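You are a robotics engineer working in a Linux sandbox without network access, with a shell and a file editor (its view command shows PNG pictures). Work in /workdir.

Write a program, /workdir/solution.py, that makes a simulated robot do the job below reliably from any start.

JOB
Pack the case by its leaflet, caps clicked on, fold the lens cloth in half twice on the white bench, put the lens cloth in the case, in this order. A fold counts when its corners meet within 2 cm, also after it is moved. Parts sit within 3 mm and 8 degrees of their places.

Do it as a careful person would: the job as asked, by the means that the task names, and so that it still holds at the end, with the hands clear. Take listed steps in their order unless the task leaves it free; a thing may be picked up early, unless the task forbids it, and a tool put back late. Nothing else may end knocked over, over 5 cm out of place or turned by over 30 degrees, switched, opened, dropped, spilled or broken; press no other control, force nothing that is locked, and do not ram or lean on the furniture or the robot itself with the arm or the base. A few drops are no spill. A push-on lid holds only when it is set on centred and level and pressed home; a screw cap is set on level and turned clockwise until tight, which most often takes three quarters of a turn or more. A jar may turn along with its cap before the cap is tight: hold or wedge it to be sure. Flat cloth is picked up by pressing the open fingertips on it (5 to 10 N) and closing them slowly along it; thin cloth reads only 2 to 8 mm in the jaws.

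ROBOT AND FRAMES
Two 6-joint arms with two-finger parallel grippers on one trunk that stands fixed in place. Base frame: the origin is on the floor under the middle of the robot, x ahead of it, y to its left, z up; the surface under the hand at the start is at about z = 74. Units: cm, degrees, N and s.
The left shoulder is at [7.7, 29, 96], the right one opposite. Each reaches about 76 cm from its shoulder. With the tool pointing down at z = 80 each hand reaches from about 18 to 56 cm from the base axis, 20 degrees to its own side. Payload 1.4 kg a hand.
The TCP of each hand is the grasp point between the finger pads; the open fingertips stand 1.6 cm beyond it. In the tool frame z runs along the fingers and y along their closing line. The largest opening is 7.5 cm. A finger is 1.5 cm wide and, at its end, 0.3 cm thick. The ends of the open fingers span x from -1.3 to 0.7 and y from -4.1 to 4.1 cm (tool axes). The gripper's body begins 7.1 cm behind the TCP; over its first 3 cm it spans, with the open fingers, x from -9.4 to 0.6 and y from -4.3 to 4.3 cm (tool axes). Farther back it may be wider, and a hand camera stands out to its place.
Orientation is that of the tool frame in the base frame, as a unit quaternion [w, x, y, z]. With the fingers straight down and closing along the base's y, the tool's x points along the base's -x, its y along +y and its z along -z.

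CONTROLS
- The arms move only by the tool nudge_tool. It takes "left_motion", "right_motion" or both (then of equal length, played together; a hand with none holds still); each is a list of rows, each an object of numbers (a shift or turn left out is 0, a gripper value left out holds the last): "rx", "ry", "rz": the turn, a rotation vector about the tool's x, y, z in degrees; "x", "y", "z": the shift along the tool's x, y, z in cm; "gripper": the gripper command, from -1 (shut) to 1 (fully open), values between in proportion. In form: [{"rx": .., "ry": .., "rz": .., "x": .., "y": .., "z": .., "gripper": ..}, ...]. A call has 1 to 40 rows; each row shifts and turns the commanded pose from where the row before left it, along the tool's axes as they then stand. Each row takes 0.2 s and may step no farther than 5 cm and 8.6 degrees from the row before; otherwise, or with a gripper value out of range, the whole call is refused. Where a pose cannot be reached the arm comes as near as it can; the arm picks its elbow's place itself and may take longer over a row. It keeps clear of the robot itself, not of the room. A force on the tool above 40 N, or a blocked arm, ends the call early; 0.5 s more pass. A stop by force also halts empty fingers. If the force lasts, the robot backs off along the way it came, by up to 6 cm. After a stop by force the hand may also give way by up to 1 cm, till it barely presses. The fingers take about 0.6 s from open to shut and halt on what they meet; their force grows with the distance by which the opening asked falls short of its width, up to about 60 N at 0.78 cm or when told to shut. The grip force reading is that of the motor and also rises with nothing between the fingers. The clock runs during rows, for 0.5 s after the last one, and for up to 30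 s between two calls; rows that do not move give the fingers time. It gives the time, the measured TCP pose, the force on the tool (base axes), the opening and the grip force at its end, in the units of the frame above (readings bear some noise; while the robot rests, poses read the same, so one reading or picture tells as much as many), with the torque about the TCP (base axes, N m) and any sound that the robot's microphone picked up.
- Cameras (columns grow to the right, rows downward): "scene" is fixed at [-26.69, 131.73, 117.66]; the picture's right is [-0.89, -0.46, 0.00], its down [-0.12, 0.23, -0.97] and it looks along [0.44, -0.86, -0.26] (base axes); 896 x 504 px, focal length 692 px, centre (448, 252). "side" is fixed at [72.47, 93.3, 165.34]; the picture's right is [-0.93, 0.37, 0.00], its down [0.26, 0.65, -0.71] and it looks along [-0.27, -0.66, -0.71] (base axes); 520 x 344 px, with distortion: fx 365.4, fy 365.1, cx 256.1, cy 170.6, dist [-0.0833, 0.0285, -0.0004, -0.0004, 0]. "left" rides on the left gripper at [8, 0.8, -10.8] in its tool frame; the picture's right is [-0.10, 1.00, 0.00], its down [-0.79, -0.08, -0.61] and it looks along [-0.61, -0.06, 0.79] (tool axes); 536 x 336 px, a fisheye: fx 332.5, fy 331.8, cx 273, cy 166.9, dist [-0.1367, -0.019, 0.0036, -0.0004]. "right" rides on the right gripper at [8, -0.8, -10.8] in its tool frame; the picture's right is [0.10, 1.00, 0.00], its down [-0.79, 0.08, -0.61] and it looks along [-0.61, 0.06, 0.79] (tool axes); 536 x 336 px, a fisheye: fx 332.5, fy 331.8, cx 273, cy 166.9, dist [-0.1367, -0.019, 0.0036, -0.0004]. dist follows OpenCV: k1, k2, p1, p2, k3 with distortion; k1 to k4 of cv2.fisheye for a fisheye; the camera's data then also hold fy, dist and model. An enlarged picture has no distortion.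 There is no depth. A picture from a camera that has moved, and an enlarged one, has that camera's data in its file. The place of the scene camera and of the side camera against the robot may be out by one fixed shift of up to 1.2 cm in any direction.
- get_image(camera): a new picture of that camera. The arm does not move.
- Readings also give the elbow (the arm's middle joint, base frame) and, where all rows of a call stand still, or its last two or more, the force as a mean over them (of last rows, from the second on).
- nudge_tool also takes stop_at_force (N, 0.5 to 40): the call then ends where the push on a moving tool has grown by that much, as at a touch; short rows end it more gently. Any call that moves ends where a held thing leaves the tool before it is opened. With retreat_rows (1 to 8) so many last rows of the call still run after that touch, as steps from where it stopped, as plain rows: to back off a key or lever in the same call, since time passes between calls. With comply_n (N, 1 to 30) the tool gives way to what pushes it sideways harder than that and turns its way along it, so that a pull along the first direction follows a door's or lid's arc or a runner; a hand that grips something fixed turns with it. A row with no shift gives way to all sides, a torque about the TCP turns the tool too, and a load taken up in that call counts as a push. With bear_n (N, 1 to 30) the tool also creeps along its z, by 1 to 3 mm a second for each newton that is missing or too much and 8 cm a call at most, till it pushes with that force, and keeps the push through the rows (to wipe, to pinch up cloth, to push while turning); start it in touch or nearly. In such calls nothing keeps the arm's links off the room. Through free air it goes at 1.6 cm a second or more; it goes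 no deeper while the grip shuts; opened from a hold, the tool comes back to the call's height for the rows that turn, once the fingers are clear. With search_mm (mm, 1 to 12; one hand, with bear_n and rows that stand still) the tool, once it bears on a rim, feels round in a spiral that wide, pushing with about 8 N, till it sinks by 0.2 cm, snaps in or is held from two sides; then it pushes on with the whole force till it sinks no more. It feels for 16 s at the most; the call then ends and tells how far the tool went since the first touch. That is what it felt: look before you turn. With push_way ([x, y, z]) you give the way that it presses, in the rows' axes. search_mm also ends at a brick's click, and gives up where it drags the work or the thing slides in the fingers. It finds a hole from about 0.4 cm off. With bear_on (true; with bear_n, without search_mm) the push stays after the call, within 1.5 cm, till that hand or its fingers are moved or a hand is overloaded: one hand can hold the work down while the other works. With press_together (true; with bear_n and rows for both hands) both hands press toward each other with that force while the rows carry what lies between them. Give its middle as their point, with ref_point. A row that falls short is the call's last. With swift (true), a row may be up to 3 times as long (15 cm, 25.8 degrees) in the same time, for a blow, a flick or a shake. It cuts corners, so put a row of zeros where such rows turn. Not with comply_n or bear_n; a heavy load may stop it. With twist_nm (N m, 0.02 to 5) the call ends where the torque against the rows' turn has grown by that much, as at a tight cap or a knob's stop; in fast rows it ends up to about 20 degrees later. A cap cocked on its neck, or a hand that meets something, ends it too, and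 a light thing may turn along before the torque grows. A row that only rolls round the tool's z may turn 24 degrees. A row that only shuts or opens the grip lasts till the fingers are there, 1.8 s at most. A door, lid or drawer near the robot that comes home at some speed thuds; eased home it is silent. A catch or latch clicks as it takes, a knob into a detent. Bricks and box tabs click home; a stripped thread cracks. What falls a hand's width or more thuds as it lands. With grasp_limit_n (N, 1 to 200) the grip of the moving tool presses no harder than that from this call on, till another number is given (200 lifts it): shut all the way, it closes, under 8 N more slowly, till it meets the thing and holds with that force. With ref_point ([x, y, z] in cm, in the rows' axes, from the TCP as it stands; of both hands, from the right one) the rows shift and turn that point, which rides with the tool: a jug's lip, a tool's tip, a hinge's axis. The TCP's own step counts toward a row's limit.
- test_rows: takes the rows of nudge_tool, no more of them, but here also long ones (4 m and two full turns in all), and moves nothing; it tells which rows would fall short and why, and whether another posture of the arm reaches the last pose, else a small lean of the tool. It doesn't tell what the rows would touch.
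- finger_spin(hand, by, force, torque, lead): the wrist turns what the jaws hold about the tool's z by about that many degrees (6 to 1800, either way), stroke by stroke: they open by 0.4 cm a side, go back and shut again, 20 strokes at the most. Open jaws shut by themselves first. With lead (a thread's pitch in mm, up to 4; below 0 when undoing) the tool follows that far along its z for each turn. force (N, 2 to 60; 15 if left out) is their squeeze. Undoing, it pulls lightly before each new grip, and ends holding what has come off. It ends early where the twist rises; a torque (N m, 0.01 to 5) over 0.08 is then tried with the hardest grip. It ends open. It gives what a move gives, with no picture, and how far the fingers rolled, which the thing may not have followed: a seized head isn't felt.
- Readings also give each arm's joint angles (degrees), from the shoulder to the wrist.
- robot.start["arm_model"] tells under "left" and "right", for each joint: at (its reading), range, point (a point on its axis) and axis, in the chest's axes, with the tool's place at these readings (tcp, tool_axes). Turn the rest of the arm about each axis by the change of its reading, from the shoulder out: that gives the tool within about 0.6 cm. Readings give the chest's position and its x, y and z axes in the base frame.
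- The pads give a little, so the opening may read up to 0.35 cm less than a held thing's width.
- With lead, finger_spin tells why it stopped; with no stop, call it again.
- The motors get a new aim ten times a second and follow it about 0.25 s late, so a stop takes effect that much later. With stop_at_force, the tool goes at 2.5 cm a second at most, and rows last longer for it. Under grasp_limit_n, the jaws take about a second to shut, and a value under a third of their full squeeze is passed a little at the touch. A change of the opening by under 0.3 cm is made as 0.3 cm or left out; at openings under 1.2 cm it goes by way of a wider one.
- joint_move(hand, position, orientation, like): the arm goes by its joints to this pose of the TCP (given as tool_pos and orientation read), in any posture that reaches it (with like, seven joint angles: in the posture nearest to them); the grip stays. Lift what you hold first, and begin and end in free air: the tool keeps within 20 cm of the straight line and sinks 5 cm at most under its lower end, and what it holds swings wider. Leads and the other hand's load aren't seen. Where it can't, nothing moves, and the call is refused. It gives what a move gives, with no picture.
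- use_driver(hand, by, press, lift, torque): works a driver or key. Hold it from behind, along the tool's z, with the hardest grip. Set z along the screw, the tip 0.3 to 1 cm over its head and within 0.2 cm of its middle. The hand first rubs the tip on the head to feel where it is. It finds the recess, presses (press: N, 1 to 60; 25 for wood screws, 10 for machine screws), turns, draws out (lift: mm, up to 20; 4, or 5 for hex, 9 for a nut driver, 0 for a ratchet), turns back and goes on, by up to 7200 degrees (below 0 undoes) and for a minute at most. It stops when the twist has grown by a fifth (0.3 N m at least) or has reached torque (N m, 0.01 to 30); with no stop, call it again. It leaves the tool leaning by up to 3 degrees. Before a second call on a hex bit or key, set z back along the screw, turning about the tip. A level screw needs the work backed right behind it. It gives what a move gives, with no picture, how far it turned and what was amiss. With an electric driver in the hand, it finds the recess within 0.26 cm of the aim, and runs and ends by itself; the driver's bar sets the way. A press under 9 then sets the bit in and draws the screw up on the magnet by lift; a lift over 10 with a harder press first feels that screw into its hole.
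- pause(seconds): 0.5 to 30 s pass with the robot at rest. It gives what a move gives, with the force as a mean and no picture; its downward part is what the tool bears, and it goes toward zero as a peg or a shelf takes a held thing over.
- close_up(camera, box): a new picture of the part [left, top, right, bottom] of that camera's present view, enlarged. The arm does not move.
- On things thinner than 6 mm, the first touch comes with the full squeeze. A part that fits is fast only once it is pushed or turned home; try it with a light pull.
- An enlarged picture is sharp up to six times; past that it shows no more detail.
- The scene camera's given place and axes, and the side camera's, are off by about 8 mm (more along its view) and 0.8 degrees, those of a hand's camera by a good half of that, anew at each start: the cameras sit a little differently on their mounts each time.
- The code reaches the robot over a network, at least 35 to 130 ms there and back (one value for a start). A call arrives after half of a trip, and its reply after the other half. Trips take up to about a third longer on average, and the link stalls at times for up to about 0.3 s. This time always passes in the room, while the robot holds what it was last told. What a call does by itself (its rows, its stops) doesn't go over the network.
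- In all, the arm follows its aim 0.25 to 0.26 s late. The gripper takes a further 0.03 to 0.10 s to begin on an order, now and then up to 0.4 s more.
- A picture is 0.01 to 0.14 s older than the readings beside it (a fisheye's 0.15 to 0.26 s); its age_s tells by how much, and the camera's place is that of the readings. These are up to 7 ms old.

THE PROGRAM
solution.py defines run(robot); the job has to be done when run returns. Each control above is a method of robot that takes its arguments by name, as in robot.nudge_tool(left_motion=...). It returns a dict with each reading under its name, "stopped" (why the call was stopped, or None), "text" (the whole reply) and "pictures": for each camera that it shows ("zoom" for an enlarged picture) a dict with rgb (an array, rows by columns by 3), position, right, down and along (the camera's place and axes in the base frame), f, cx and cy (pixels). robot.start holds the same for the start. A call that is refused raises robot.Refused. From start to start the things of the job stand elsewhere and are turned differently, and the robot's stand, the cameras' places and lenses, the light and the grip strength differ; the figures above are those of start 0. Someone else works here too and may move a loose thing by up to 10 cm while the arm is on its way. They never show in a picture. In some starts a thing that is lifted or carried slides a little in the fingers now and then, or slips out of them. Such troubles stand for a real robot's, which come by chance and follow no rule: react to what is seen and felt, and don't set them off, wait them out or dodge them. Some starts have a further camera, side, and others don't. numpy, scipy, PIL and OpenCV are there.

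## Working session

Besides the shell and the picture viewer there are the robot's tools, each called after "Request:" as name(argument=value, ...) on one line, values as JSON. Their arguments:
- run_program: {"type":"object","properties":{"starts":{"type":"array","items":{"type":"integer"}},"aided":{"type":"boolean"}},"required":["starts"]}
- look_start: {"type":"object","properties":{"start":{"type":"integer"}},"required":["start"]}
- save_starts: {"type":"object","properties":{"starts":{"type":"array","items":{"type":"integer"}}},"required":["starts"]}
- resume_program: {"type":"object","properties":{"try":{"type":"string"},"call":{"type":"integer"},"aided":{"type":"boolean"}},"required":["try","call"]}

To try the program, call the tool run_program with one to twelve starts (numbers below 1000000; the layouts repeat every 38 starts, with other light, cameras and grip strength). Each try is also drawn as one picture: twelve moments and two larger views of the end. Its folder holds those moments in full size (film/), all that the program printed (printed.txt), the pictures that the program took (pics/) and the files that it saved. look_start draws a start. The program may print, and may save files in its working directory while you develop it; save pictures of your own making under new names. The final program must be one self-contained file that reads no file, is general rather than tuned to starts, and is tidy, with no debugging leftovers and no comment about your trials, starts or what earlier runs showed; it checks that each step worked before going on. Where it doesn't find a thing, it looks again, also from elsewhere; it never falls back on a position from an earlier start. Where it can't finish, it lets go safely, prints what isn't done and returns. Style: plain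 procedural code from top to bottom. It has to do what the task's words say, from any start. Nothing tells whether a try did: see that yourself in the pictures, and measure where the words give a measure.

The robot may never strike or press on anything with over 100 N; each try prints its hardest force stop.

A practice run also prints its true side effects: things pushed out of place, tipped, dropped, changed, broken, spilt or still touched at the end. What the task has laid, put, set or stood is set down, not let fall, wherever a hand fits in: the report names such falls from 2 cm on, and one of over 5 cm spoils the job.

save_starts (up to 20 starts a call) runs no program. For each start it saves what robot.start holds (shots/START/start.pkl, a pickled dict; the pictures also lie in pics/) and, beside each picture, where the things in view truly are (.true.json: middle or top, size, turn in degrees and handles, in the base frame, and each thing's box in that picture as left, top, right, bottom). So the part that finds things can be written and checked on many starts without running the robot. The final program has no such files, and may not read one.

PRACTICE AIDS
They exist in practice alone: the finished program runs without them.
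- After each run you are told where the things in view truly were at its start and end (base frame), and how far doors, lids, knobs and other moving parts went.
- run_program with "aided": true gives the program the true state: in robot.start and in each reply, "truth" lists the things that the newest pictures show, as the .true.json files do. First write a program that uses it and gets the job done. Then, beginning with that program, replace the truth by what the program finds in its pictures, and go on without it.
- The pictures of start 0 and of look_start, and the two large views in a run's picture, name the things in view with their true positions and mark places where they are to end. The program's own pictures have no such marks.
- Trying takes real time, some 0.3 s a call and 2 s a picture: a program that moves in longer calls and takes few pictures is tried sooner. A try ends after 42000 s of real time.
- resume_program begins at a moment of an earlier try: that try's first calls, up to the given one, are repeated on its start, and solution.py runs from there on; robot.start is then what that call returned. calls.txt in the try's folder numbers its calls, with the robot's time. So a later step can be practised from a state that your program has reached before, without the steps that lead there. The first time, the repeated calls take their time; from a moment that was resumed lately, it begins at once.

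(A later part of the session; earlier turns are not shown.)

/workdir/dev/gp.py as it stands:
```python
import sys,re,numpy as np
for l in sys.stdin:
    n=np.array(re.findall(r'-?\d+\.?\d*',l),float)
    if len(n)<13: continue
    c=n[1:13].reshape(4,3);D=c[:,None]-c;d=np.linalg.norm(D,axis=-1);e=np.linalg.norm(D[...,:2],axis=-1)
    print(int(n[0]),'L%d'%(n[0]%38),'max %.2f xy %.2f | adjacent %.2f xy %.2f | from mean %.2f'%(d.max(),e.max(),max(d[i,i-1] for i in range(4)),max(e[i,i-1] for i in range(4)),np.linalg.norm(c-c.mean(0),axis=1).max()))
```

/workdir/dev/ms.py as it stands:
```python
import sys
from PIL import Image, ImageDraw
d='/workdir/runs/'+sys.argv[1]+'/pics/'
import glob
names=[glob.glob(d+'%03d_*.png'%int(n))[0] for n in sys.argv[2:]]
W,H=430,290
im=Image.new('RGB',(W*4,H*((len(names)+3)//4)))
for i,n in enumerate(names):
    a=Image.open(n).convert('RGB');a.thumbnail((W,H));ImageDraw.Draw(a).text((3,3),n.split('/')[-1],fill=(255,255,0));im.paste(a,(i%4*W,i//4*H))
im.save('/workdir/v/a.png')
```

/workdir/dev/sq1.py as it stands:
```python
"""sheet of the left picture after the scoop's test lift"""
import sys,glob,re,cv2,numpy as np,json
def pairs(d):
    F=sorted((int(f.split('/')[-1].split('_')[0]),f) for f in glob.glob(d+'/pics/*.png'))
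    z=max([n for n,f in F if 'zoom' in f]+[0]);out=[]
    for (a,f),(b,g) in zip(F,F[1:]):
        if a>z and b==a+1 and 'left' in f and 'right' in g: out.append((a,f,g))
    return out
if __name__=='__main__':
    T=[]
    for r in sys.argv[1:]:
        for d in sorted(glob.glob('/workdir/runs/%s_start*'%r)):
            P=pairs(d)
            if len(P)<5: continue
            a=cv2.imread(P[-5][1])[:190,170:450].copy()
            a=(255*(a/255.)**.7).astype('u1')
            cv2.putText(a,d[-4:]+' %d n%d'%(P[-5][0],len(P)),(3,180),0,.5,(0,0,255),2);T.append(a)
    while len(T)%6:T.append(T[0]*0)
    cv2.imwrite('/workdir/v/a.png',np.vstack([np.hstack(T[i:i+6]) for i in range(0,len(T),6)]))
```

Request:
run_program(starts=[4599,4602,4605,4608,4611,4614,4617,4620,4623,4626,4629,4632])

```text
start 4599: the program ran to its end; ended at 1213 s after 829 calls; force stops 0; side effects: none; picture: runs/134_start4599/film.png
truly, at the start (base frame, cm): polish tin middle [42.4, -23.5, 75.6], turned -41.0 degrees; eye loupe middle [42.0, -5.8, 75.8], turned 174.0 degrees; lens brush middle [38.9, 3.0, 77.8], turned -133.0 degrees; dust blower middle [56.3, -32.6, 78.6], turned 122.0 degrees; swab tube middle [37.0, 11.0, 77.5], turned -70.0 degrees; lens cleaner middle [44.4, 10.0, 78.1], turned 159.0 degrees; cleaner cap middle [44.2, 3.6, 75.3], turned 179.0 degrees; swab cap middle [35.8, -3.3, 74.7], turned -80.0 degrees; polish cap middle [31.0, -17.2, 74.6], turned -64.0 degrees; lens cloth middle [51.8, 36.0, 74.0], its own corners [[31.9, 41.8, 74.1], [45.4, 17.2, 74.1], [70.5, 30.3, 74.1], [57.1, 55.0, 74.1]], 100% lying open; white bench top [64.0, 8.5, 74.0], turned -90.0 degrees; case top [58.0, -15.9, 74.5], turned -90.0 degrees; blue case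 middle [58.0, -9.5, 75.2], turned -90.0 degrees
truly, at the end (base frame, cm): polish tin middle [51.6, 3.0, 76.1], turned -15.0 degrees; eye loupe middle [51.6, -3.3, 76.3], turned -177.0 degrees; lens brush middle [57.7, 3.1, 78.3], turned -112.0 degrees; dust blower middle [57.7, -3.2, 79.1], turned 152.0 degrees; swab tube middle [64.0, 3.0, 77.9], turned -41.0 degrees; lens cleaner middle [64.0, -3.2, 78.6], turned 113.0 degrees; cleaner cap middle [64.0, -3.2, 82.0], turned 168.0 degrees; swab cap middle [64.0, 3.0, 81.2], turned -39.0 degrees; polish cap middle [51.6, 3.0, 77.5], turned -33.0 degrees; lens cloth middle [58.1, -15.9, 75.0], its own corners [[50.5, -22.0, 74.7], [50.9, -23.0, 75.4], [51.0, -20.2, 75.7], [51.8, -21.7, 74.6]], 27% lying open; white bench top [64.0, 8.5, 74.0], turned -90.0 degrees; case top [57.9, -16.0, 74.5], turned -90.0 degrees

start 4602: the program ran to its end; ended at 850 s after 613 calls; force stops 0; side effects: none; picture: runs/134_start4602/film.png
truly, at the start (base frame, cm): polish tin middle [31.2, -34.3, 75.6], turned -82.0 degrees; eye loupe middle [37.9, -22.4, 75.8], turned -93.0 degrees; lens brush middle [37.7, -28.2, 77.8], turned 51.0 degrees; dust blower middle [34.0, -43.2, 78.6], turned 106.0 degrees; swab tube middle [38.0, -8.8, 77.5], turned -84.0 degrees; lens cleaner middle [29.7, -26.4, 78.1], turned -116.0 degrees; cleaner cap middle [36.3, -3.0, 75.3], turned 171.0 degrees; swab cap middle [28.4, -4.0, 74.7], turned -64.0 degrees; polish cap middle [29.4, -19.3, 74.6], turned -78.0 degrees; lens cloth middle [47.6, 25.7, 74.0], its own corners [[33.2, 40.5, 74.1], [32.8, 12.4, 74.1], [61.1, 11.4, 74.1], [61.6, 39.5, 74.1]], 100% lying open; white bench top [59.0, -1.5, 74.0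], turned -90.0 degrees; case top [53.0, -25.9, 74.5], turned -90.0 degrees; blue case middle [53.0, -19.5, 75.2], turned -90.0 degrees
truly, at the end (base frame, cm): polish tin middle [46.8, -6.8, 76.1], turned 18.0 degrees; eye loupe middle [46.8, -13.0, 76.3], turned -92.0 degrees; lens brush middle [53.0, -6.9, 78.3], turned 81.0 degrees; dust blower middle [53.0, -13.1, 79.1], turned 155.0 degrees; swab tube middle [59.2, -6.9, 77.9], turned -106.0 degrees; lens cleaner middle [59.3, -13.1, 78.6], turned -166.0 degrees; cleaner cap middle [59.3, -13.1, 82.0], turned 151.0 degrees; swab cap middle [59.2, -6.9, 81.2], turned -124.0 degrees; polish cap middle [46.8, -6.8, 77.5], turned -119.0 degrees; lens cloth middle [52.9, -26.6, 75.0], its own corners [[46.1, -33.7, 74.6], [46.0, -33.1, 75.6], [46.7, -33.2, 75.8], [46.8, -33.5, 74.6]], 25% lying open; white bench top [59.0, -1.5, 74.0], turned -90.0 degrees; case top [53.0, -25.9, 74.5], turned -90.0 degrees; lamp hood middle [47.5, 78.0, 76.8], turned -90.0 degrees

start 4605: the program ran to its end; ended at 840 s after 638 calls; force stops 0; side effects: none; picture: runs/134_start4605/film.png
truly, at the start (base frame, cm): polish tin middle [43.4, -37.6, 75.6], turned 42.0 degrees; eye loupe middle [34.4, -46.5, 75.8], turned 152.0 degrees; lens brush middle [44.0, -51.9, 77.8], turned -9.0 degrees; dust blower middle [35.2, -36.9, 78.6], turned -162.0 degrees; swab tube middle [35.6, -5.1, 77.5], turned -11.0 degrees; lens cleaner middle [41.9, -13.5, 78.1], turned -81.0 degrees; cleaner cap middle [32.6, -11.4, 75.3], turned 15.0 degrees; swab cap middle [36.3, -22.3, 74.7], turned -86.0 degrees; polish cap middle [42.9, -28.5, 74.6], turned -90.0 degrees; lens cloth middle [51.3, 12.5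, 74.0], its own corners [[39.1, 29.1, 74.1], [34.8, 1.3, 74.1], [62.7, -3.5, 74.1], [67.0, 24.3, 74.1]], 100% lying open; white bench top [64.0, -11.5, 74.0], turned -90.0 degrees; case top [58.0, -35.9, 74.5], turned -90.0 degrees; blue case middle [58.0, -29.5, 75.2], turned -90.0 degrees
truly, at the end (base frame, cm): polish tin middle [51.9, -16.8, 76.1], turned 101.0 degrees; eye loupe middle [51.8, -23.1, 76.3], turned -138.0 degrees; lens brush middle [58.0, -16.9, 78.3], turned 29.0 degrees; dust blower middle [58.0, -23.1, 79.1], turned -142.0 degrees; swab tube middle [64.3, -17.0, 77.9], turned -42.0 degrees; lens cleaner middle [64.2, -23.1, 78.6], turned -101.0 degrees; cleaner cap middle [64.2, -23.1, 82.0], turned -45.0 degrees; swab cap middle [64.3, -17.0, 81.2], turned -126.0 degrees; polish cap middle [51.9, -16.8, 77.5], turned -91.0 degrees; lens cloth middle [58.0, -35.3, 75.2], its own corners [[50.5, -41.0, 74.6], [50.1, -40.6, 75.5], [51.8, -41.7, 75.8], [51.0, -40.5, 74.6]], 25% lying open; white bench top [64.0, -11.5, 74.0], turned -90.0 degrees; case top [58.0, -35.9, 74.5], turned -90.0 degrees; spot lens middle [42.5, 71.5, 74.5], turned -90.0 degrees; lamp hood middle [52.5, 68.0, 76.8], turned -90.0 degrees

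start 4608: the program ran to its end; ended at 1140 s after 825 calls; force stops 0; side effects: none; picture: runs/134_start4608/film.png
truly, at the start (base frame, cm): polish tin middle [55.2, -37.2, 75.6], turned -91.0 degrees; eye loupe middle [40.8, -20.8, 75.8], turned 139.0 degrees; lens brush middle [49.8, 3.7, 77.8], turned -177.0 degrees; dust blower middle [47.3, -28.2, 78.6], turned -171.0 degrees; swab tube middle [41.3, -34.6, 77.5], turned 176.0 degrees; lens cleaner middle [48.4, -9.7, 78.1], turned 58.0 degrees; cleaner cap middle [38.2, 10.6, 75.3], turned -22.0 degrees; swab cap middle [43.0, -0.1, 74.7], turned 6.0 degrees; polish cap middle [41.1, -10.1, 74.6], turned 26.0 degrees; lens cloth middle [61.3, 31.5, 74.0], its own corners [[45.8, 45.1, 74.1], [47.6, 17.1, 74.1], [75.9, 18.3, 74.4], [74.2, 46.4, 74.1]], 100% lying open; white bench top [69.0, 8.5, 74.0], turned -90.0 degrees; case top [63.0, -15.9, 74.5], turned -90.0 degrees; blue case middle [63.0, -9.5, 75.2], turned -90.0 degrees
truly, at the end (base frame, cm): polish tin middle [56.9, 3.1, 76.1], turned -102.0 degrees; eye loupe middle [56.8, -3.0, 76.3], turned 158.0 degrees; lens brush middle [63.0, 3.0, 78.3], turned -178.0 degrees; dust blower middle [63.1, -3.1, 79.1], turned -141.0 degrees; swab tube middle [69.2, 3.1, 77.9], turned -116.0 degrees; lens cleaner middle [69.2, -3.2, 78.6], turned 53.0 degrees; cleaner cap middle [69.2, -3.2, 82.0], turned -53.0 degrees; swab cap middle [69.2, 3.1, 81.2], turned 25.0 degrees; polish cap middle [56.9, 3.1, 77.5], turned 36.0 degrees; lens cloth middle [62.9, -15.4, 75.2], its own corners [[56.0, -21.6, 74.7], [55.3, -20.8, 75.7], [56.0, -21.2, 75.7], [56.7, -21.4, 74.6]], 25% lying open; white bench top [69.0, 8.5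, 74.0], turned -90.0 degrees; case top [63.0, -15.9, 74.5], turned -90.0 degrees

start 4611: the program ran to its end; ended at 993 s after 715 calls; force stops 0; side effects: none; picture: runs/134_start4611/film.png
truly, at the start (base frame, cm): polish tin middle [40.3, -28.8, 75.6], turned 18.0 degrees; eye loupe middle [42.1, 2.6, 75.8], turned 114.0 degrees; lens brush middle [36.0, 5.4, 77.8], turned -120.0 degrees; dust blower middle [34.2, -19.3, 78.6], turned 15.0 degrees; swab tube middle [43.0, -3.5, 77.5], turned 102.0 degrees; lens cleaner middle [43.9, 9.8, 78.1], turned -92.0 degrees; cleaner cap middle [30.8, 5.2, 75.3], turned 105.0 degrees; swab cap middle [33.8, -8.2, 74.7], turned 114.0 degrees; polish cap middle [40.2, -10.1, 74.6], turned 79.0 degrees; lens cloth middle [52.8, 34.3, 74.0], its own corners [[38.3, 49.0, 74.1], [38.1, 20.9, 74.1], [66.4, 20.1, 74.1], [66.7, 48.3, 74.1]], 100% lying open; white bench top [64.0, 8.5, 74.0], turned -90.0 degrees; case top [58.0, -15.9, 74.5], turned -90.0 degrees; blue case middle [58.0, -9.5, 75.2], turned -90.0 degrees
truly, at the end (base frame, cm): polish tin middle [51.9, 3.2, 76.1], turned 57.0 degrees; eye loupe middle [51.8, -3.2, 76.3], turned 73.0 degrees; lens brush middle [58.0, 3.1, 78.3], turned -129.0 degrees; dust blower middle [58.0, -3.1, 79.1], turned 16.0 degrees; swab tube middle [64.3, 3.1, 77.9], turned 121.0 degrees; lens cleaner middle [64.3, -3.1, 78.6], turned -114.0 degrees; cleaner cap middle [64.3, -3.1, 82.0], turned 65.0 degrees; swab cap middle [64.3, 3.1, 81.2], turned -166.0 degrees; polish cap middle [51.9, 3.2, 77.5], turned 99.0 degrees; lens cloth middle [59.5, -15.7, 75.2], its own corners [[51.2, -20.3, 74.7], [54.6, -23.3, 74.6], [57.3, -25.2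, 75.4], [50.1, -19.0, 74.7]], 29% lying open; white bench top [64.0, 8.5, 74.0], turned -90.0 degrees; case top [58.0, -15.9, 74.5], turned -90.0 degrees

start 4614: the program ran to its end; ended at 478 s after 313 calls; force stops 0; side effects: none; picture: runs/134_start4614/film.png
truly, at the start (base frame, cm): polish tin middle [29.6, -48.2, 75.6], turned -25.0 degrees; eye loupe middle [34.9, -38.5, 75.8], turned -33.0 degrees; lens brush middle [37.1, -10.3, 77.8], turned -92.0 degrees; dust blower middle [47.9, -50.8, 78.6], turned 155.0 degrees; swab tube middle [39.2, -18.5, 77.5], turned -17.0 degrees; lens cleaner middle [38.2, -27.8, 78.1], turned 75.0 degrees; cleaner cap middle [28.9, -7.1, 75.3], turned 17.0 degrees; swab cap middle [32.0, -21.4, 74.7], turned -118.0 degrees; polish cap middle [30.3, -27.8, 74.6], turned 95.0 degrees; lens cloth middle [44.5, 19.3, 74.0], its own corners [[28.4, 32.2, 74.1], [31.5, 4.2, 74.1], [59.7, 6.9, 74.1], [56.6, 34.8, 74.1]], 100% lying open; white bench top [59.0, -6.5, 74.0], turned -90.0 degrees; case top [53.0, -30.9, 74.5], turned -90.0 degrees; blue case middle [53.0, -24.5, 75.2], turned -90.0 degrees
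truly, at the end (base frame, cm): polish tin middle [46.8, -11.8, 76.1], turned 84.0 degrees; eye loupe middle [46.8, -18.0, 76.3], turned 25.0 degrees; lens brush middle [53.1, -11.9, 78.3], turned -103.0 degrees; dust blower middle [53.0, -18.0, 79.1], turned -165.0 degrees; swab tube middle [39.2, -18.5, 77.5], turned -17.0 degrees; lens cleaner middle [59.3, -18.1, 78.6], turned 84.0 degrees; cleaner cap middle [28.9, -7.1, 75.3], turned 17.0 degrees; swab cap middle [32.0, -21.4, 74.7], turned -118.0 degrees; polish cap middle [30.3, -27.8, 74.6], turned 95.0 degrees; lens cloth middle [44.5, 19.3, 74.0], its own corners [[28.4, 32.2, 74.1], [31.5, 4.2, 74.1], [59.7, 6.9, 74.1], [56.6, 34.8, 74.1]], 100% lying open; white bench top [59.0, -6.5, 74.0], turned -90.0 degrees; case top [53.0, -30.9, 74.5], turned -90.0 degrees; blue case middle [53.0, -24.5, 75.2], turned -90.0 degrees; leaflet middle [77.8, -24.3, 87.3], turned -92.0 degrees; lamp hood middle [47.5, 73.0, 76.8], turned -90.0 degrees; spot lens middle [37.5, 76.5, 74.5], turned -90.0 degrees
Not done: packing the case, folding the cloth, putting the cloth in the case, as the swab tube does not get into its place.

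start 4617: the program ran to its end; ended at 820 s after 622 calls; force stops 0; side effects: none; picture: runs/134_start4617/film.png
truly, at the start (base frame, cm): polish tin middle [31.9, -27.5, 75.6], turned 58.0 degrees; eye loupe middle [31.9, -35.8, 75.8], turned -111.0 degrees; lens brush middle [31.7, -1.7, 77.8], turned -168.0 degrees; dust blower middle [31.6, -43.4, 78.6], turned 43.0 degrees; swab tube middle [40.3, 0.8, 77.5], turned -103.0 degrees; lens cleaner middle [34.6, -11.9, 78.1], turned 15.0 degrees; cleaner cap middle [22.6, 9.1, 75.3], turned 179.0 degrees; swab cap middle [24.7, -2.9, 74.7], turned -143.0 degrees; polish cap middle [26.4, -17.6, 74.6], turned 80.0 degrees; lens cloth middle [42.9, 20.7, 74.0], its own corners [[26.6, 33.3, 74.1], [30.2, 5.4, 74.1], [58.3, 8.5, 74.1], [54.8, 36.4, 74.1]], 100% lying open; white bench top [54.0, -1.5, 74.0], turned -90.0 degrees; case top [48.0, -25.9, 74.5], turned -90.0 degrees; blue case middle [48.0, -19.5, 75.2], turned -90.0 degrees
truly, at the end (base frame, cm): polish tin middle [41.9, -6.8, 76.1], turned 68.0 degrees; eye loupe middle [41.9, -13.1, 76.3], turned -52.0 degrees; lens brush middle [48.1, -7.0, 78.3], turned 173.0 degrees; dust blower middle [48.1, -13.2, 79.1], turned 96.0 degrees; swab tube middle [54.3, -6.9, 77.9], turned -132.0 degrees; lens cleaner middle [54.3, -13.1, 78.6], turned 5.0 degrees; cleaner cap middle [54.3, -13.1, 82.0], turned 109.0 degrees; swab cap middle [54.3, -6.9, 81.2], turned 158.0 degrees; polish cap middle [41.9, -6.8, 77.5], turned 30.0 degrees; lens cloth middle [47.8, -25.3, 75.0], its own corners [[40.5, -31.3, 74.7], [40.0, -30.6, 75.5], [40.7, -31.0, 75.8], [40.7, -31.0, 74.6]], 26% lying open; white bench top [54.0,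 -1.5, 74.0], turned -90.0 degrees; case top [48.0, -25.9, 74.5], turned -90.0 degrees; lamp hood middle [42.5, 78.0, 76.8], turned -90.0 degrees; spot lens middle [32.5, 81.5, 74.5], turned -90.0 degrees

start 4620: the program ran to its end; ended at 936 s after 671 calls; force stops 0; side effects: none; picture: runs/134_start4620/film.png
truly, at the start (base frame, cm): polish tin middle [49.0, -54.1, 75.6], turned -162.0 degrees; eye loupe middle [41.5, -50.0, 75.8], turned 3.0 degrees; lens brush middle [36.5, -15.6, 77.8], turned -137.0 degrees; dust blower middle [50.1, -47.1, 78.6], turned 0.0 degrees; swab tube middle [35.7, -32.0, 77.5], turned -96.0 degrees; lens cleaner middle [36.0, -7.7, 78.1], turned 35.0 degrees; cleaner cap middle [29.1, -2.5, 75.3], turned 54.0 degrees; swab cap middle [29.4, -8.0, 74.7], turned -114.0 degrees; polish cap middle [28.9, -26.9, 74.6], turned -93.0 degrees; lens cloth middle [45.4, 16.6, 74.0], its own corners [[27.5, 27.0, 74.1], [34.8, -0.2, 74.1], [62.3, 6.6, 74.1], [55.1, 33.8, 74.1]], 100% lying open; white bench top [59.0, -6.5, 74.0], turned -90.0 degrees; case top [53.0, -30.9, 74.5], turned -90.0 degrees; blue case middle [53.0, -24.5, 75.2], turned -90.0 degrees
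truly, at the end (base frame, cm): polish tin middle [46.9, -11.8, 76.1], turned -42.0 degrees; eye loupe middle [46.9, -18.0, 76.3], turned 73.0 degrees; lens brush middle [53.1, -11.9, 78.3], turned -148.0 degrees; dust blower middle [53.0, -18.0, 79.1], turned 39.0 degrees; swab tube middle [59.3, -11.9, 77.9], turned -88.0 degrees; lens cleaner middle [59.3, -18.1, 78.6], turned -6.0 degrees; cleaner cap middle [59.3, -18.1, 82.0], turned 1.0 degrees; swab cap middle [59.3, -11.9, 81.2], turned -165.0 degrees; polish cap middle [46.9, -11.8, 77.5], turned -134.0 degrees; lens cloth middle [52.7, -31.4, 75.0], its own corners [[45.4, -37.8, 74.7], [45.5, -37.5, 75.4], [46.1, -37.7, 75.8], [46.0, -37.5, 74.6]], 25% lying open; white bench top [59.0, -6.5, 74.0], turned -90.0 degrees; case top [53.0, -30.9, 74.5], turned -90.0 degrees; lamp hood middle [47.5, 73.0, 76.8], turned -90.0 degrees; spot lens middle [37.5, 76.5, 74.5], turned -90.0 degrees

start 4623: the program ran to its end; ended at 986 s after 702 calls; force stops 0; side effects: none; picture: runs/134_start4623/film.png
truly, at the start (base frame, cm): polish tin middle [48.0, -30.8, 75.6], turned 22.0 degrees; eye loupe middle [39.2, -31.5, 75.8], turned -87.0 degrees; lens brush middle [48.4, -6.1, 77.8], turned 24.0 degrees; dust blower middle [45.5, -22.9, 78.6], turned -13.0 degrees; swab tube middle [39.3, 3.7, 77.5], turned -109.0 degrees; lens cleaner middle [55.1, 5.4, 78.1], turned -93.0 degrees; cleaner cap middle [47.1, 1.5, 75.3], turned -70.0 degrees; swab cap middle [42.7, -4.8, 74.7], turned 127.0 degrees; polish cap middle [43.7, -14.3, 74.6], turned -85.0 degrees; lens cloth middle [56.1, 26.9, 74.0], its own corners [[38.1, 37.0, 74.1], [45.8, 9.9, 74.1], [73.2, 17.2, 74.1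], [65.5, 44.2, 74.1]], 100% lying open; white bench top [69.0, 3.5, 74.0], turned -90.0 degrees; case top [63.0, -20.9, 74.5], turned -90.0 degrees; blue case middle [63.0, -14.5, 75.2], turned -90.0 degrees
truly, at the end (base frame, cm): polish tin middle [56.4, -1.7, 76.1], turned 64.0 degrees; eye loupe middle [56.4, -7.9, 76.3], turned -46.0 degrees; lens brush middle [62.6, -1.7, 78.3], turned 14.0 degrees; dust blower middle [62.6, -7.8, 79.1], turned -2.0 degrees; swab tube middle [68.7, -1.5, 77.9], turned -78.0 degrees; lens cleaner middle [68.8, -7.8, 78.6], turned -105.0 degrees; cleaner cap middle [68.8, -7.8, 82.0], turned -89.0 degrees; swab cap middle [68.7, -1.5, 81.2], turned 136.0 degrees; polish cap middle [56.4, -1.7, 77.5], turned -74.0 degrees; lens cloth middle [63.9, -21.8, 75.0], its own corners [[58.3, -29.8, 74.6], [60.0, -29.1, 76.9], [61.3, -29.9, 76.1], [56.8, -26.6, 74.6]], 27% lying open; white bench top [69.0, 3.5, 74.0], turned -90.0 degrees; case top [62.8, -20.7, 74.5], turned -89.0 degrees

start 4626: the program ran to its end; ended at 867 s after 644 calls; force stops 0; side effects: none; picture: runs/134_start4626/film.png
truly, at the start (base frame, cm): polish tin middle [31.9, -49.0, 75.6], turned 156.0 degrees; eye loupe middle [27.2, -8.5, 75.8], turned -173.0 degrees; lens brush middle [28.0, -39.9, 77.8], turned 86.0 degrees; dust blower middle [27.3, -31.8, 78.6], turned -60.0 degrees; swab tube middle [22.6, -0.5, 77.5], turned 57.0 degrees; lens cleaner middle [34.0, -23.5, 78.1], turned -11.0 degrees; cleaner cap middle [20.8, -12.0, 75.3], turned 12.0 degrees; swab cap middle [34.5, -6.0, 74.7], turned -114.0 degrees; polish cap middle [25.0, -22.5, 74.6], turned -104.0 degrees; lens cloth middle [37.3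, 14.9, 74.0], its own corners [[20.5, 26.9, 74.1], [25.1, -0.8, 74.1], [53.2, 3.3, 74.1], [48.6, 31.1, 74.1]], 100% lying open; white bench top [54.0, -6.5, 74.0], turned -90.0 degrees; case top [48.0, -30.9, 74.5], turned -90.0 degrees; blue case middle [48.0, -24.5, 75.2], turned -90.0 degrees
truly, at the end (base frame, cm): polish tin middle [41.8, -11.8, 76.1], turned -116.0 degrees; eye loupe middle [41.8, -18.0, 76.3], turned 157.0 degrees; lens brush middle [48.0, -11.8, 78.3], turned 176.0 degrees; dust blower middle [48.0, -18.0, 79.1], turned 19.0 degrees; swab tube middle [54.2, -11.9, 77.9], turned -24.0 degrees; lens cleaner middle [54.2, -18.0, 78.6], turned -12.0 degrees; cleaner cap middle [54.2, -18.0, 82.0], turned -119.0 degrees; swab cap middle [54.2, -11.9, 81.2], turned -144.0 degrees; polish cap middle [41.8, -11.8, 77.5], turned -174.0 degrees; lens cloth middle [48.0, -30.2, 75.2], its own corners [[41.2, -36.8, 74.7], [40.4, -36.5, 75.3], [41.5, -36.9, 75.8], [41.6, -35.8, 74.6]], 25% lying open; white bench top [54.0, -6.5, 74.0], turned -90.0 degrees; case top [48.0, -30.9, 74.5], turned -90.0 degrees; lamp hood middle [42.5, 73.0, 76.8], turned -90.0 degrees; spot lens middle [32.5, 76.5, 74.5], turned -90.0 degrees; lamp hood middle [52.5, 73.0, 76.8], turned -90.0 degrees; blue case middle [48.0, -24.5, 75.2], turned -90.0 degrees

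start 4629: the program ran to its end; ended at 928 s after 679 calls; force stops 0; side effects: none; picture: runs/134_start4629/film.png
truly, at the start (base frame, cm): polish tin middle [51.3, -58.2, 75.6], turned 174.0 degrees; eye loupe middle [38.6, -42.1, 75.8], turned 130.0 degrees; lens brush middle [39.8, -29.0, 77.8], turned 91.0 degrees; dust blower middle [46.3, -45.0, 78.6], turned 27.0 degrees; swab tube middle [38.0, -14.0, 77.5], turned -73.0 degrees; lens cleaner middle [47.5, -13.6, 78.1], turned 67.0 degrees; cleaner cap middle [39.0, -5.4, 75.3], turned 16.0 degrees; swab cap middle [46.6, -23.0, 74.7], turned 4.0 degrees; polish cap middle [37.8, -34.8, 74.6], turned -165.0 degrees; lens cloth middle [61.0, 10.7, 74.0], its own corners [[45.4, 24.2, 74.1], [47.4, -3.8, 74.1], [75.7, -2.4, 74.1], [73.8, 25.7, 74.1]], 100% lying open; white bench top [69.0, -11.5, 74.0], turned -90.0 degrees; case top [63.0, -35.9, 74.5], turned -90.0 degrees; blue case middle [63.0, -29.5, 75.2], turned -90.0 degrees
truly, at the end (base frame, cm): polish tin middle [56.9, -16.9, 76.1], turned -107.0 degrees; eye loupe middle [56.9, -23.1, 76.3], turned -171.0 degrees; lens brush middle [63.1, -16.9, 78.3], turned 100.0 degrees; dust blower middle [63.0, -23.2, 79.1], turned 57.0 degrees; swab tube middle [69.2, -17.0, 77.9], turned -113.0 degrees; lens cleaner middle [69.3, -23.2, 78.6], turned 56.0 degrees; cleaner cap middle [69.3, -23.2, 82.0], turned -24.0 degrees; swab cap middle [69.2, -17.0, 81.2], turned 3.0 degrees; polish cap middle [56.9, -16.9, 77.5], turned -116.0 degrees; lens cloth middle [63.2, -36.3, 75.1], its own corners [[55.8, -42.8, 74.7], [56.7, -42.4, 76.0], [58.3, -43.0, 75.9], [56.4, -41.8, 74.6]], 24% lying open; white bench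 top [69.0, -11.5, 74.0], turned -90.0 degrees; case top [63.0, -35.9, 74.5], turned -90.0 degrees; spot lens middle [47.5, 71.5, 74.5], turned -90.0 degrees; lamp hood middle [57.5, 68.0, 76.8], turned -90.0 degrees

start 4632: the program ran to its end; ended at 921 s after 700 calls; force stops 0; side effects: none; picture: runs/134_start4632/film.png
truly, at the start (base frame, cm): polish tin middle [38.5, -44.4, 75.6], turned 34.0 degrees; eye loupe middle [51.5, -50.4, 75.8], turned 106.0 degrees; lens brush middle [44.8, -8.2, 77.8], turned -150.0 degrees; dust blower middle [39.3, -31.8, 78.6], turned 4.0 degrees; swab tube middle [43.3, -17.0, 77.5], turned 13.0 degrees; lens cleaner middle [43.8, -1.0, 78.1], turned -171.0 degrees; cleaner cap middle [33.5, -2.6, 75.3], turned 9.0 degrees; swab cap middle [37.6, -13.7, 74.7], turned -79.0 degrees; polish cap middle [35.4, -21.8, 74.6], turned -101.0 degrees; lens cloth middle [55.3, 21.7, 74.0], its own corners [[41.4, 37.0, 74.1], [40.0, 8.9, 74.1], [68.3, 7.0, 74.1], [69.7, 35.1, 74.1]], 100% lying open; white bench top [64.0, -1.5, 74.0], turned -90.0 degrees; case top [58.0, -25.9, 74.5], turned -90.0 degrees; blue case middle [58.0, -19.5, 75.2], turned -90.0 degrees
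truly, at the end (base frame, cm): polish tin middle [51.9, -6.9, 76.1], turned 105.0 degrees; eye loupe middle [51.8, -13.0, 76.3], turned 167.0 degrees; lens brush middle [58.0, -6.9, 78.3], turned -160.0 degrees; dust blower middle [58.0, -13.1, 79.1], turned 27.0 degrees; swab tube middle [64.3, -6.9, 77.9], turned 11.0 degrees; lens cleaner middle [64.3, -13.1, 78.6], turned 157.0 degrees; cleaner cap middle [64.3, -13.1, 82.0], turned -30.0 degrees; swab cap middle [64.3, -6.9, 81.2], turned -130.0 degrees; polish cap middle [51.9, -6.9, 77.5], turned -82.0 degrees; lens cloth middle [58.5, -25.4, 75.1], its own corners [[52.0, -32.5, 74.7], [51.4, -31.7, 75.4], [52.4, -32.2, 75.2], [52.6, -31.8, 74.6]], 24% lying open; white bench top [64.0, -1.5, 74.0], turned -90.0 degrees; case top [58.0, -25.9, 74.5], turned -90.0 degrees
```

```bash
cd /workdir/dev; cat > c134.txt <<'E'
4599 [[50.5, -22.0, 74.7], [50.9, -23.0, 75.4], [51.0, -20.2, 75.7], [51.8, -21.7, 74.6]]
4602 [[46.1, -33.7, 74.6], [46.0, -33.1, 75.6], [46.7, -33.2, 75.8], [46.8, -33.5, 74.6]]
4605 [[50.5, -41.0, 74.6], [50.1, -40.6, 75.5], [51.8, -41.7, 75.8], [51.0, -40.5, 74.6]]
4608 [[56.0, -21.6, 74.7], [55.3, -20.8, 75.7], [56.0, -21.2, 75.7], [56.7, -21.4, 74.6]]
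4611 [[51.2, -20.3, 74.7], [54.6, -23.3, 74.6], [57.3, -25.2, 75.4], [50.1, -19.0, 74.7]]
4617 [[40.5, -31.3, 74.7], [40.0, -30.6, 75.5], [40.7, -31.0, 75.8], [40.7, -31.0, 74.6]]
4620 [[45.4, -37.8, 74.7], [45.5, -37.5, 75.4], [46.1, -37.7, 75.8], [46.0, -37.5, 74.6]]
4623 [[58.3, -29.8, 74.6], [60.0, -29.1, 76.9], [61.3, -29.9, 76.1], [56.8, -26.6, 74.6]]
4626 [[41.2, -36.8, 74.7], [40.4, -36.5, 75.3], [41.5, -36.9, 75.8], [41.6, -35.8, 74.6]]
4629 [[55.8, -42.8, 74.7], [56.7, -42.4, 76.0], [58.3, -43.0, 75.9], [56.4, -41.8, 74.6]]
4632 [[52.0, -32.5, 74.7], [51.4, -31.7, 75.4], [52.4, -32.2, 75.2], [52.6, -31.8, 74.6]]
E
python3 gp.py < c134.txt; cat > sq5.py <<'E'
import sys,glob,cv2,numpy as np
from sq1 import pairs
T=[]
for d in sorted(glob.glob('/workdir/runs/%s_start*'%sys.argv[1])):
    P=pairs(d)
    for p in P[:-4]:
        a=cv2.imread(p[1])[:190,170:450].copy();a=(255*(a/255.)**.7).astype('u1')
        cv2.putText(a,d[-4:]+' %d n%d'%(p[0],len(P)),(3,180),0,.5,(0,0,255),2);T.append(a)
while len(T)%6:T.append(T[0]*0)
cv2.imwrite('/workdir/v/a.png',np.vstack([np.hstack(T[i:i+6]) for i in range(0,len(T),6)]))
E
python3 sq5.py 134; for s in 4599 4611 4623 4629 4614; do echo; echo == $s; ls ../runs/134_start$s/pics | grep png | sort -n | tail -48 | sed 's/.png//; s/eft//; s/ight//; s/oom//;s/_//' | tr '\n' ' '; done
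```

```text
4599 L1 max 2.82 xy 2.80 | adjacent 2.82 xy 2.80 | from mean 1.64
4602 L4 max 1.43 xy 0.89 | adjacent 1.24 xy 0.73 | from mean 0.74
4605 L7 max 2.05 xy 2.02 | adjacent 2.05 xy 2.02 | from mean 1.39
4608 L10 max 1.88 xy 1.52 | adjacent 1.46 xy 1.06 | from mean 0.98
4611 L13 max 9.53 xy 9.50 | adjacent 9.53 xy 9.50 | from mean 5.18
4617 L19 max 1.21 xy 0.86 | adjacent 1.20 xy 0.86 | from mean 0.70
4620 L22 max 1.31 xy 0.71 | adjacent 1.22 xy 0.67 | from mean 0.76
4623 L25 max 5.78 xy 5.58 | adjacent 5.78 xy 5.58 | from mean 3.35
4626 L28 max 1.63 xy 1.39 | adjacent 1.63 xy 1.17 | from mean 0.96
4629 L31 max 2.78 xy 2.51 | adjacent 2.60 xy 2.25 | from mean 1.69
4632 L34 max 1.45 xy 1.20 | adjacent 1.22 xy 1.12 | from mean 0.89

== 4599
569l 571l 573l 576l 585l 587l 589l 591l 602l 604l 606l 608l 611r 615l 658l 661l 664r 667l 682l 683r 710l 713l 716r 719l 734l 735r 760l 762l 766r 769l 785l 786r 790l 791r 793l 794r 796l 797r 799l 800r 832l 834l 838r 860r 862r 865r 884r 886r 
== 4611
492l 493z 499r 500z 501l 502z 510r 511z 512l 513z 521r 522z 523l 524z 527l 530l 532l 541l 543l 546l 548l 557l 559l 561l 565r 568l 630l 633l 636r 639l 655l 656r 661l 662r 664l 665r 667l 668r 670l 671r 705l 707l 710r 732r 734r 737r 767r 769r 
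== 4623
511z 514r 515z 516l 517z 524r 525z 526l 527z 536r 537z 538l 539z 542l 544l 547l 549l 560l 562l 565l 574l 576l 578l 588l 591l 595r 598l 631l 633l 636r 639l 660l 661r 665l 666r 668l 669r 671l 672r 674l 675r 705l 707l 711r 729r 732r 734r 755r 
== 4629
498z 499l 500z 506r 507z 508l 509z 515r 516z 517l 518z 526r 527z 528l 529z 532l 534l 537l 546l 548l 550l 552l 555l 558r 561l 593l 595l 598l 601r 604l 623l 624r 628l 629r 631l 632r 634l 635r 637l 638r 677l 679l 683r 701r 703r 705r 730r 732r 
== 4614
242z 243l 245z 249r 250z 251l 252z 254r 255z 258r 259z 268r 269z 270l 271z 279r 280z 281l 282z 289r 290z 291l 292z 296r 297z 298l 299z 302r 304r 306r 309r 311r 314l 318r 320r 322r 326l 329r 331r 333r 336r 338r 339z 344r 346r 348r 350r 353r 
```

View /workdir/v/a.png

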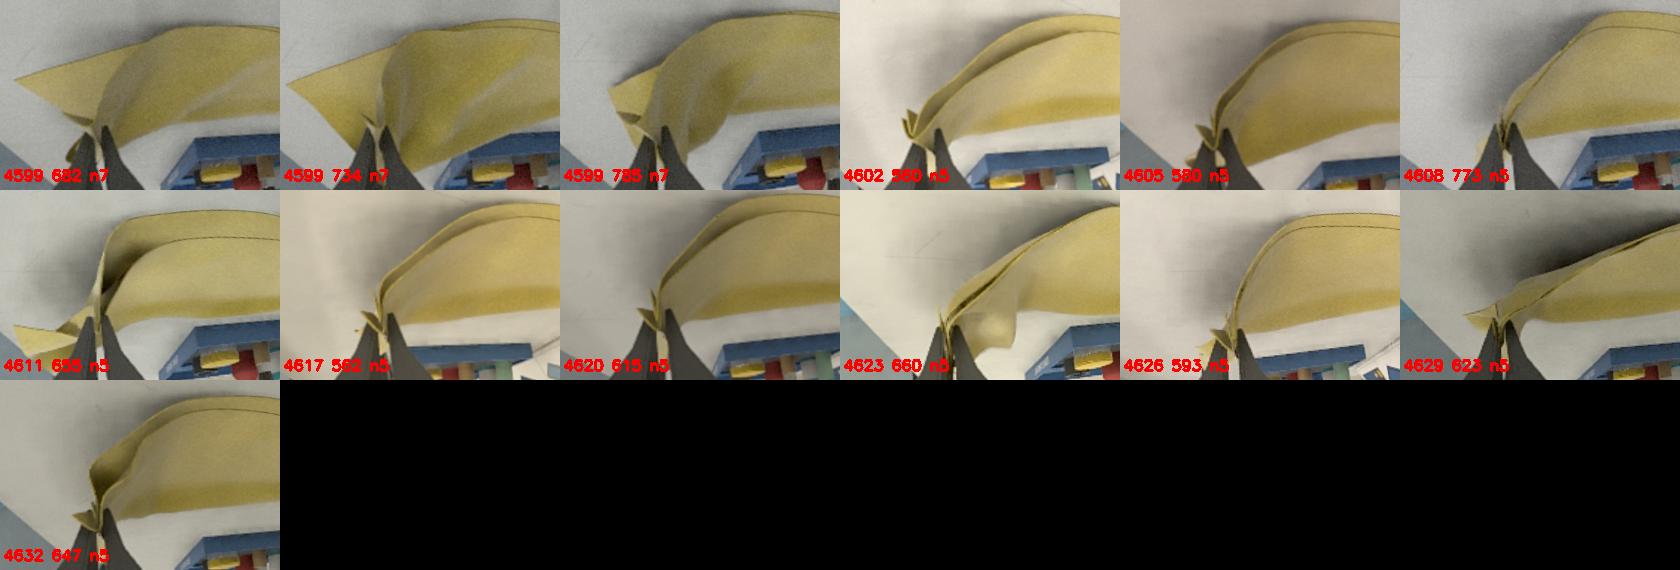

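```bash
cd /workdir/dev; python3 ms.py 134_start4614 302 304 306 309 311 314 318 320 322 326 329 331 333 336 338 339 344 346 348 350 353; tail -48 ../runs/134_start4614/calls.txt | awk '{printf "%s:%s:%s ", $1,$2,substr($4,1,1)}'; echo; cat p6.py | sed -n '/^def find_again/,$p' | head -5; grep -n "^def " p5.py p6.py
```

```text
266:349.5:n 267:349.5:g 268:355.8:n 269:355.8:g 270:364.6:n 271:364.7:g 272:371.0:n 273:371.1:g 274:374.6:n 275:374.6:g 276:382.0:n 277:389.1:n 278:389.1:g 279:399.1:n 280:402.6:n 281:402.6:g 282:408.2:n 283:408.2:g 284:412.6:n 285:412.7:g 286:418.6:n 287:426.1:n 288:426.1:g 289:434.6:n 290:438.6:n 291:438.7:g 292:442.1:n 293:442.1:g 294:447.5:n 295:447.5:g 296:451.0:n 297:451.1:g 298:458.2:n 299:458.2:g 300:458.3:c 301:459.9:n 302:460.8:n 303:462.6:n 304:466.7:n 305:466.8:g 306:468.2:n 307:468.2:g 308:470.9:n 309:471.0:g 310:474.5:n 311:474.5:g 312:477.9:n 313:478.0:g 
def find_again(name):
    """Seeks a part that is not where it was thought to be: first near there, then all over the bench."""
    places, views = ground_places(), []
    regions = [places[norm(places - W['lost'][name]) < 15]] if name in W['lost'] else []
    for region, looks in zip(regions + [places], (3, 6) if regions else (7,)):
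p5.py:15:def goal_of(name):
p5.py:22:def hold_of(name, tip, pitch):
p5.py:28:def hold_costs(hand, name, hold, frames, spare):
p5.py:43:def free_stands(name):
p5.py:50:def plan_move(name):
p5.py:78:def plan_stand(hand, name):
p6.py:9:def look_at(hand, name, around=3):
p6.py:21:def follow_case(view):
p6.py:31:def watch(hand, name, held=()):
p6.py:46:def find_again(name):
p6.py:67:def lose(name):
p6.py:72:def holds(hand, name):
p6.py:76:def pick(hand, name, hold):
p6.py:107:def see_held(hand, name, goal, swings=(0,)):
p6.py:127:def carry(hand, name, goal):
p6.py:132:def hover(hand, goal, rise, within):
p6.py:143:def strain(hand, grip, forces):
p6.py:150:def leads(hand, grip, forces):
p6.py:156:def press(hand, grip, force):
p6.py:162:def rub(hand, T, force, sideways):
p6.py:170:def lower(hand, goal, entry, lean):
p6.py:180:def aim(hand, name, place, goal, spot, rise):
p6.py:195:def insert(hand, name, place):
p6.py:229:def click_on(hand, name):
p6.py:243:def set_down(hand, name, place):
p6.py:256:def put_aside(hand, name):
p6.py:273:def let_go(hand, name):
p6.py:283:def seated(name):
p6.py:290:def review(hand, name):
p6.py:311:def move_part(name):
p6.py:343:def pack_case():
```

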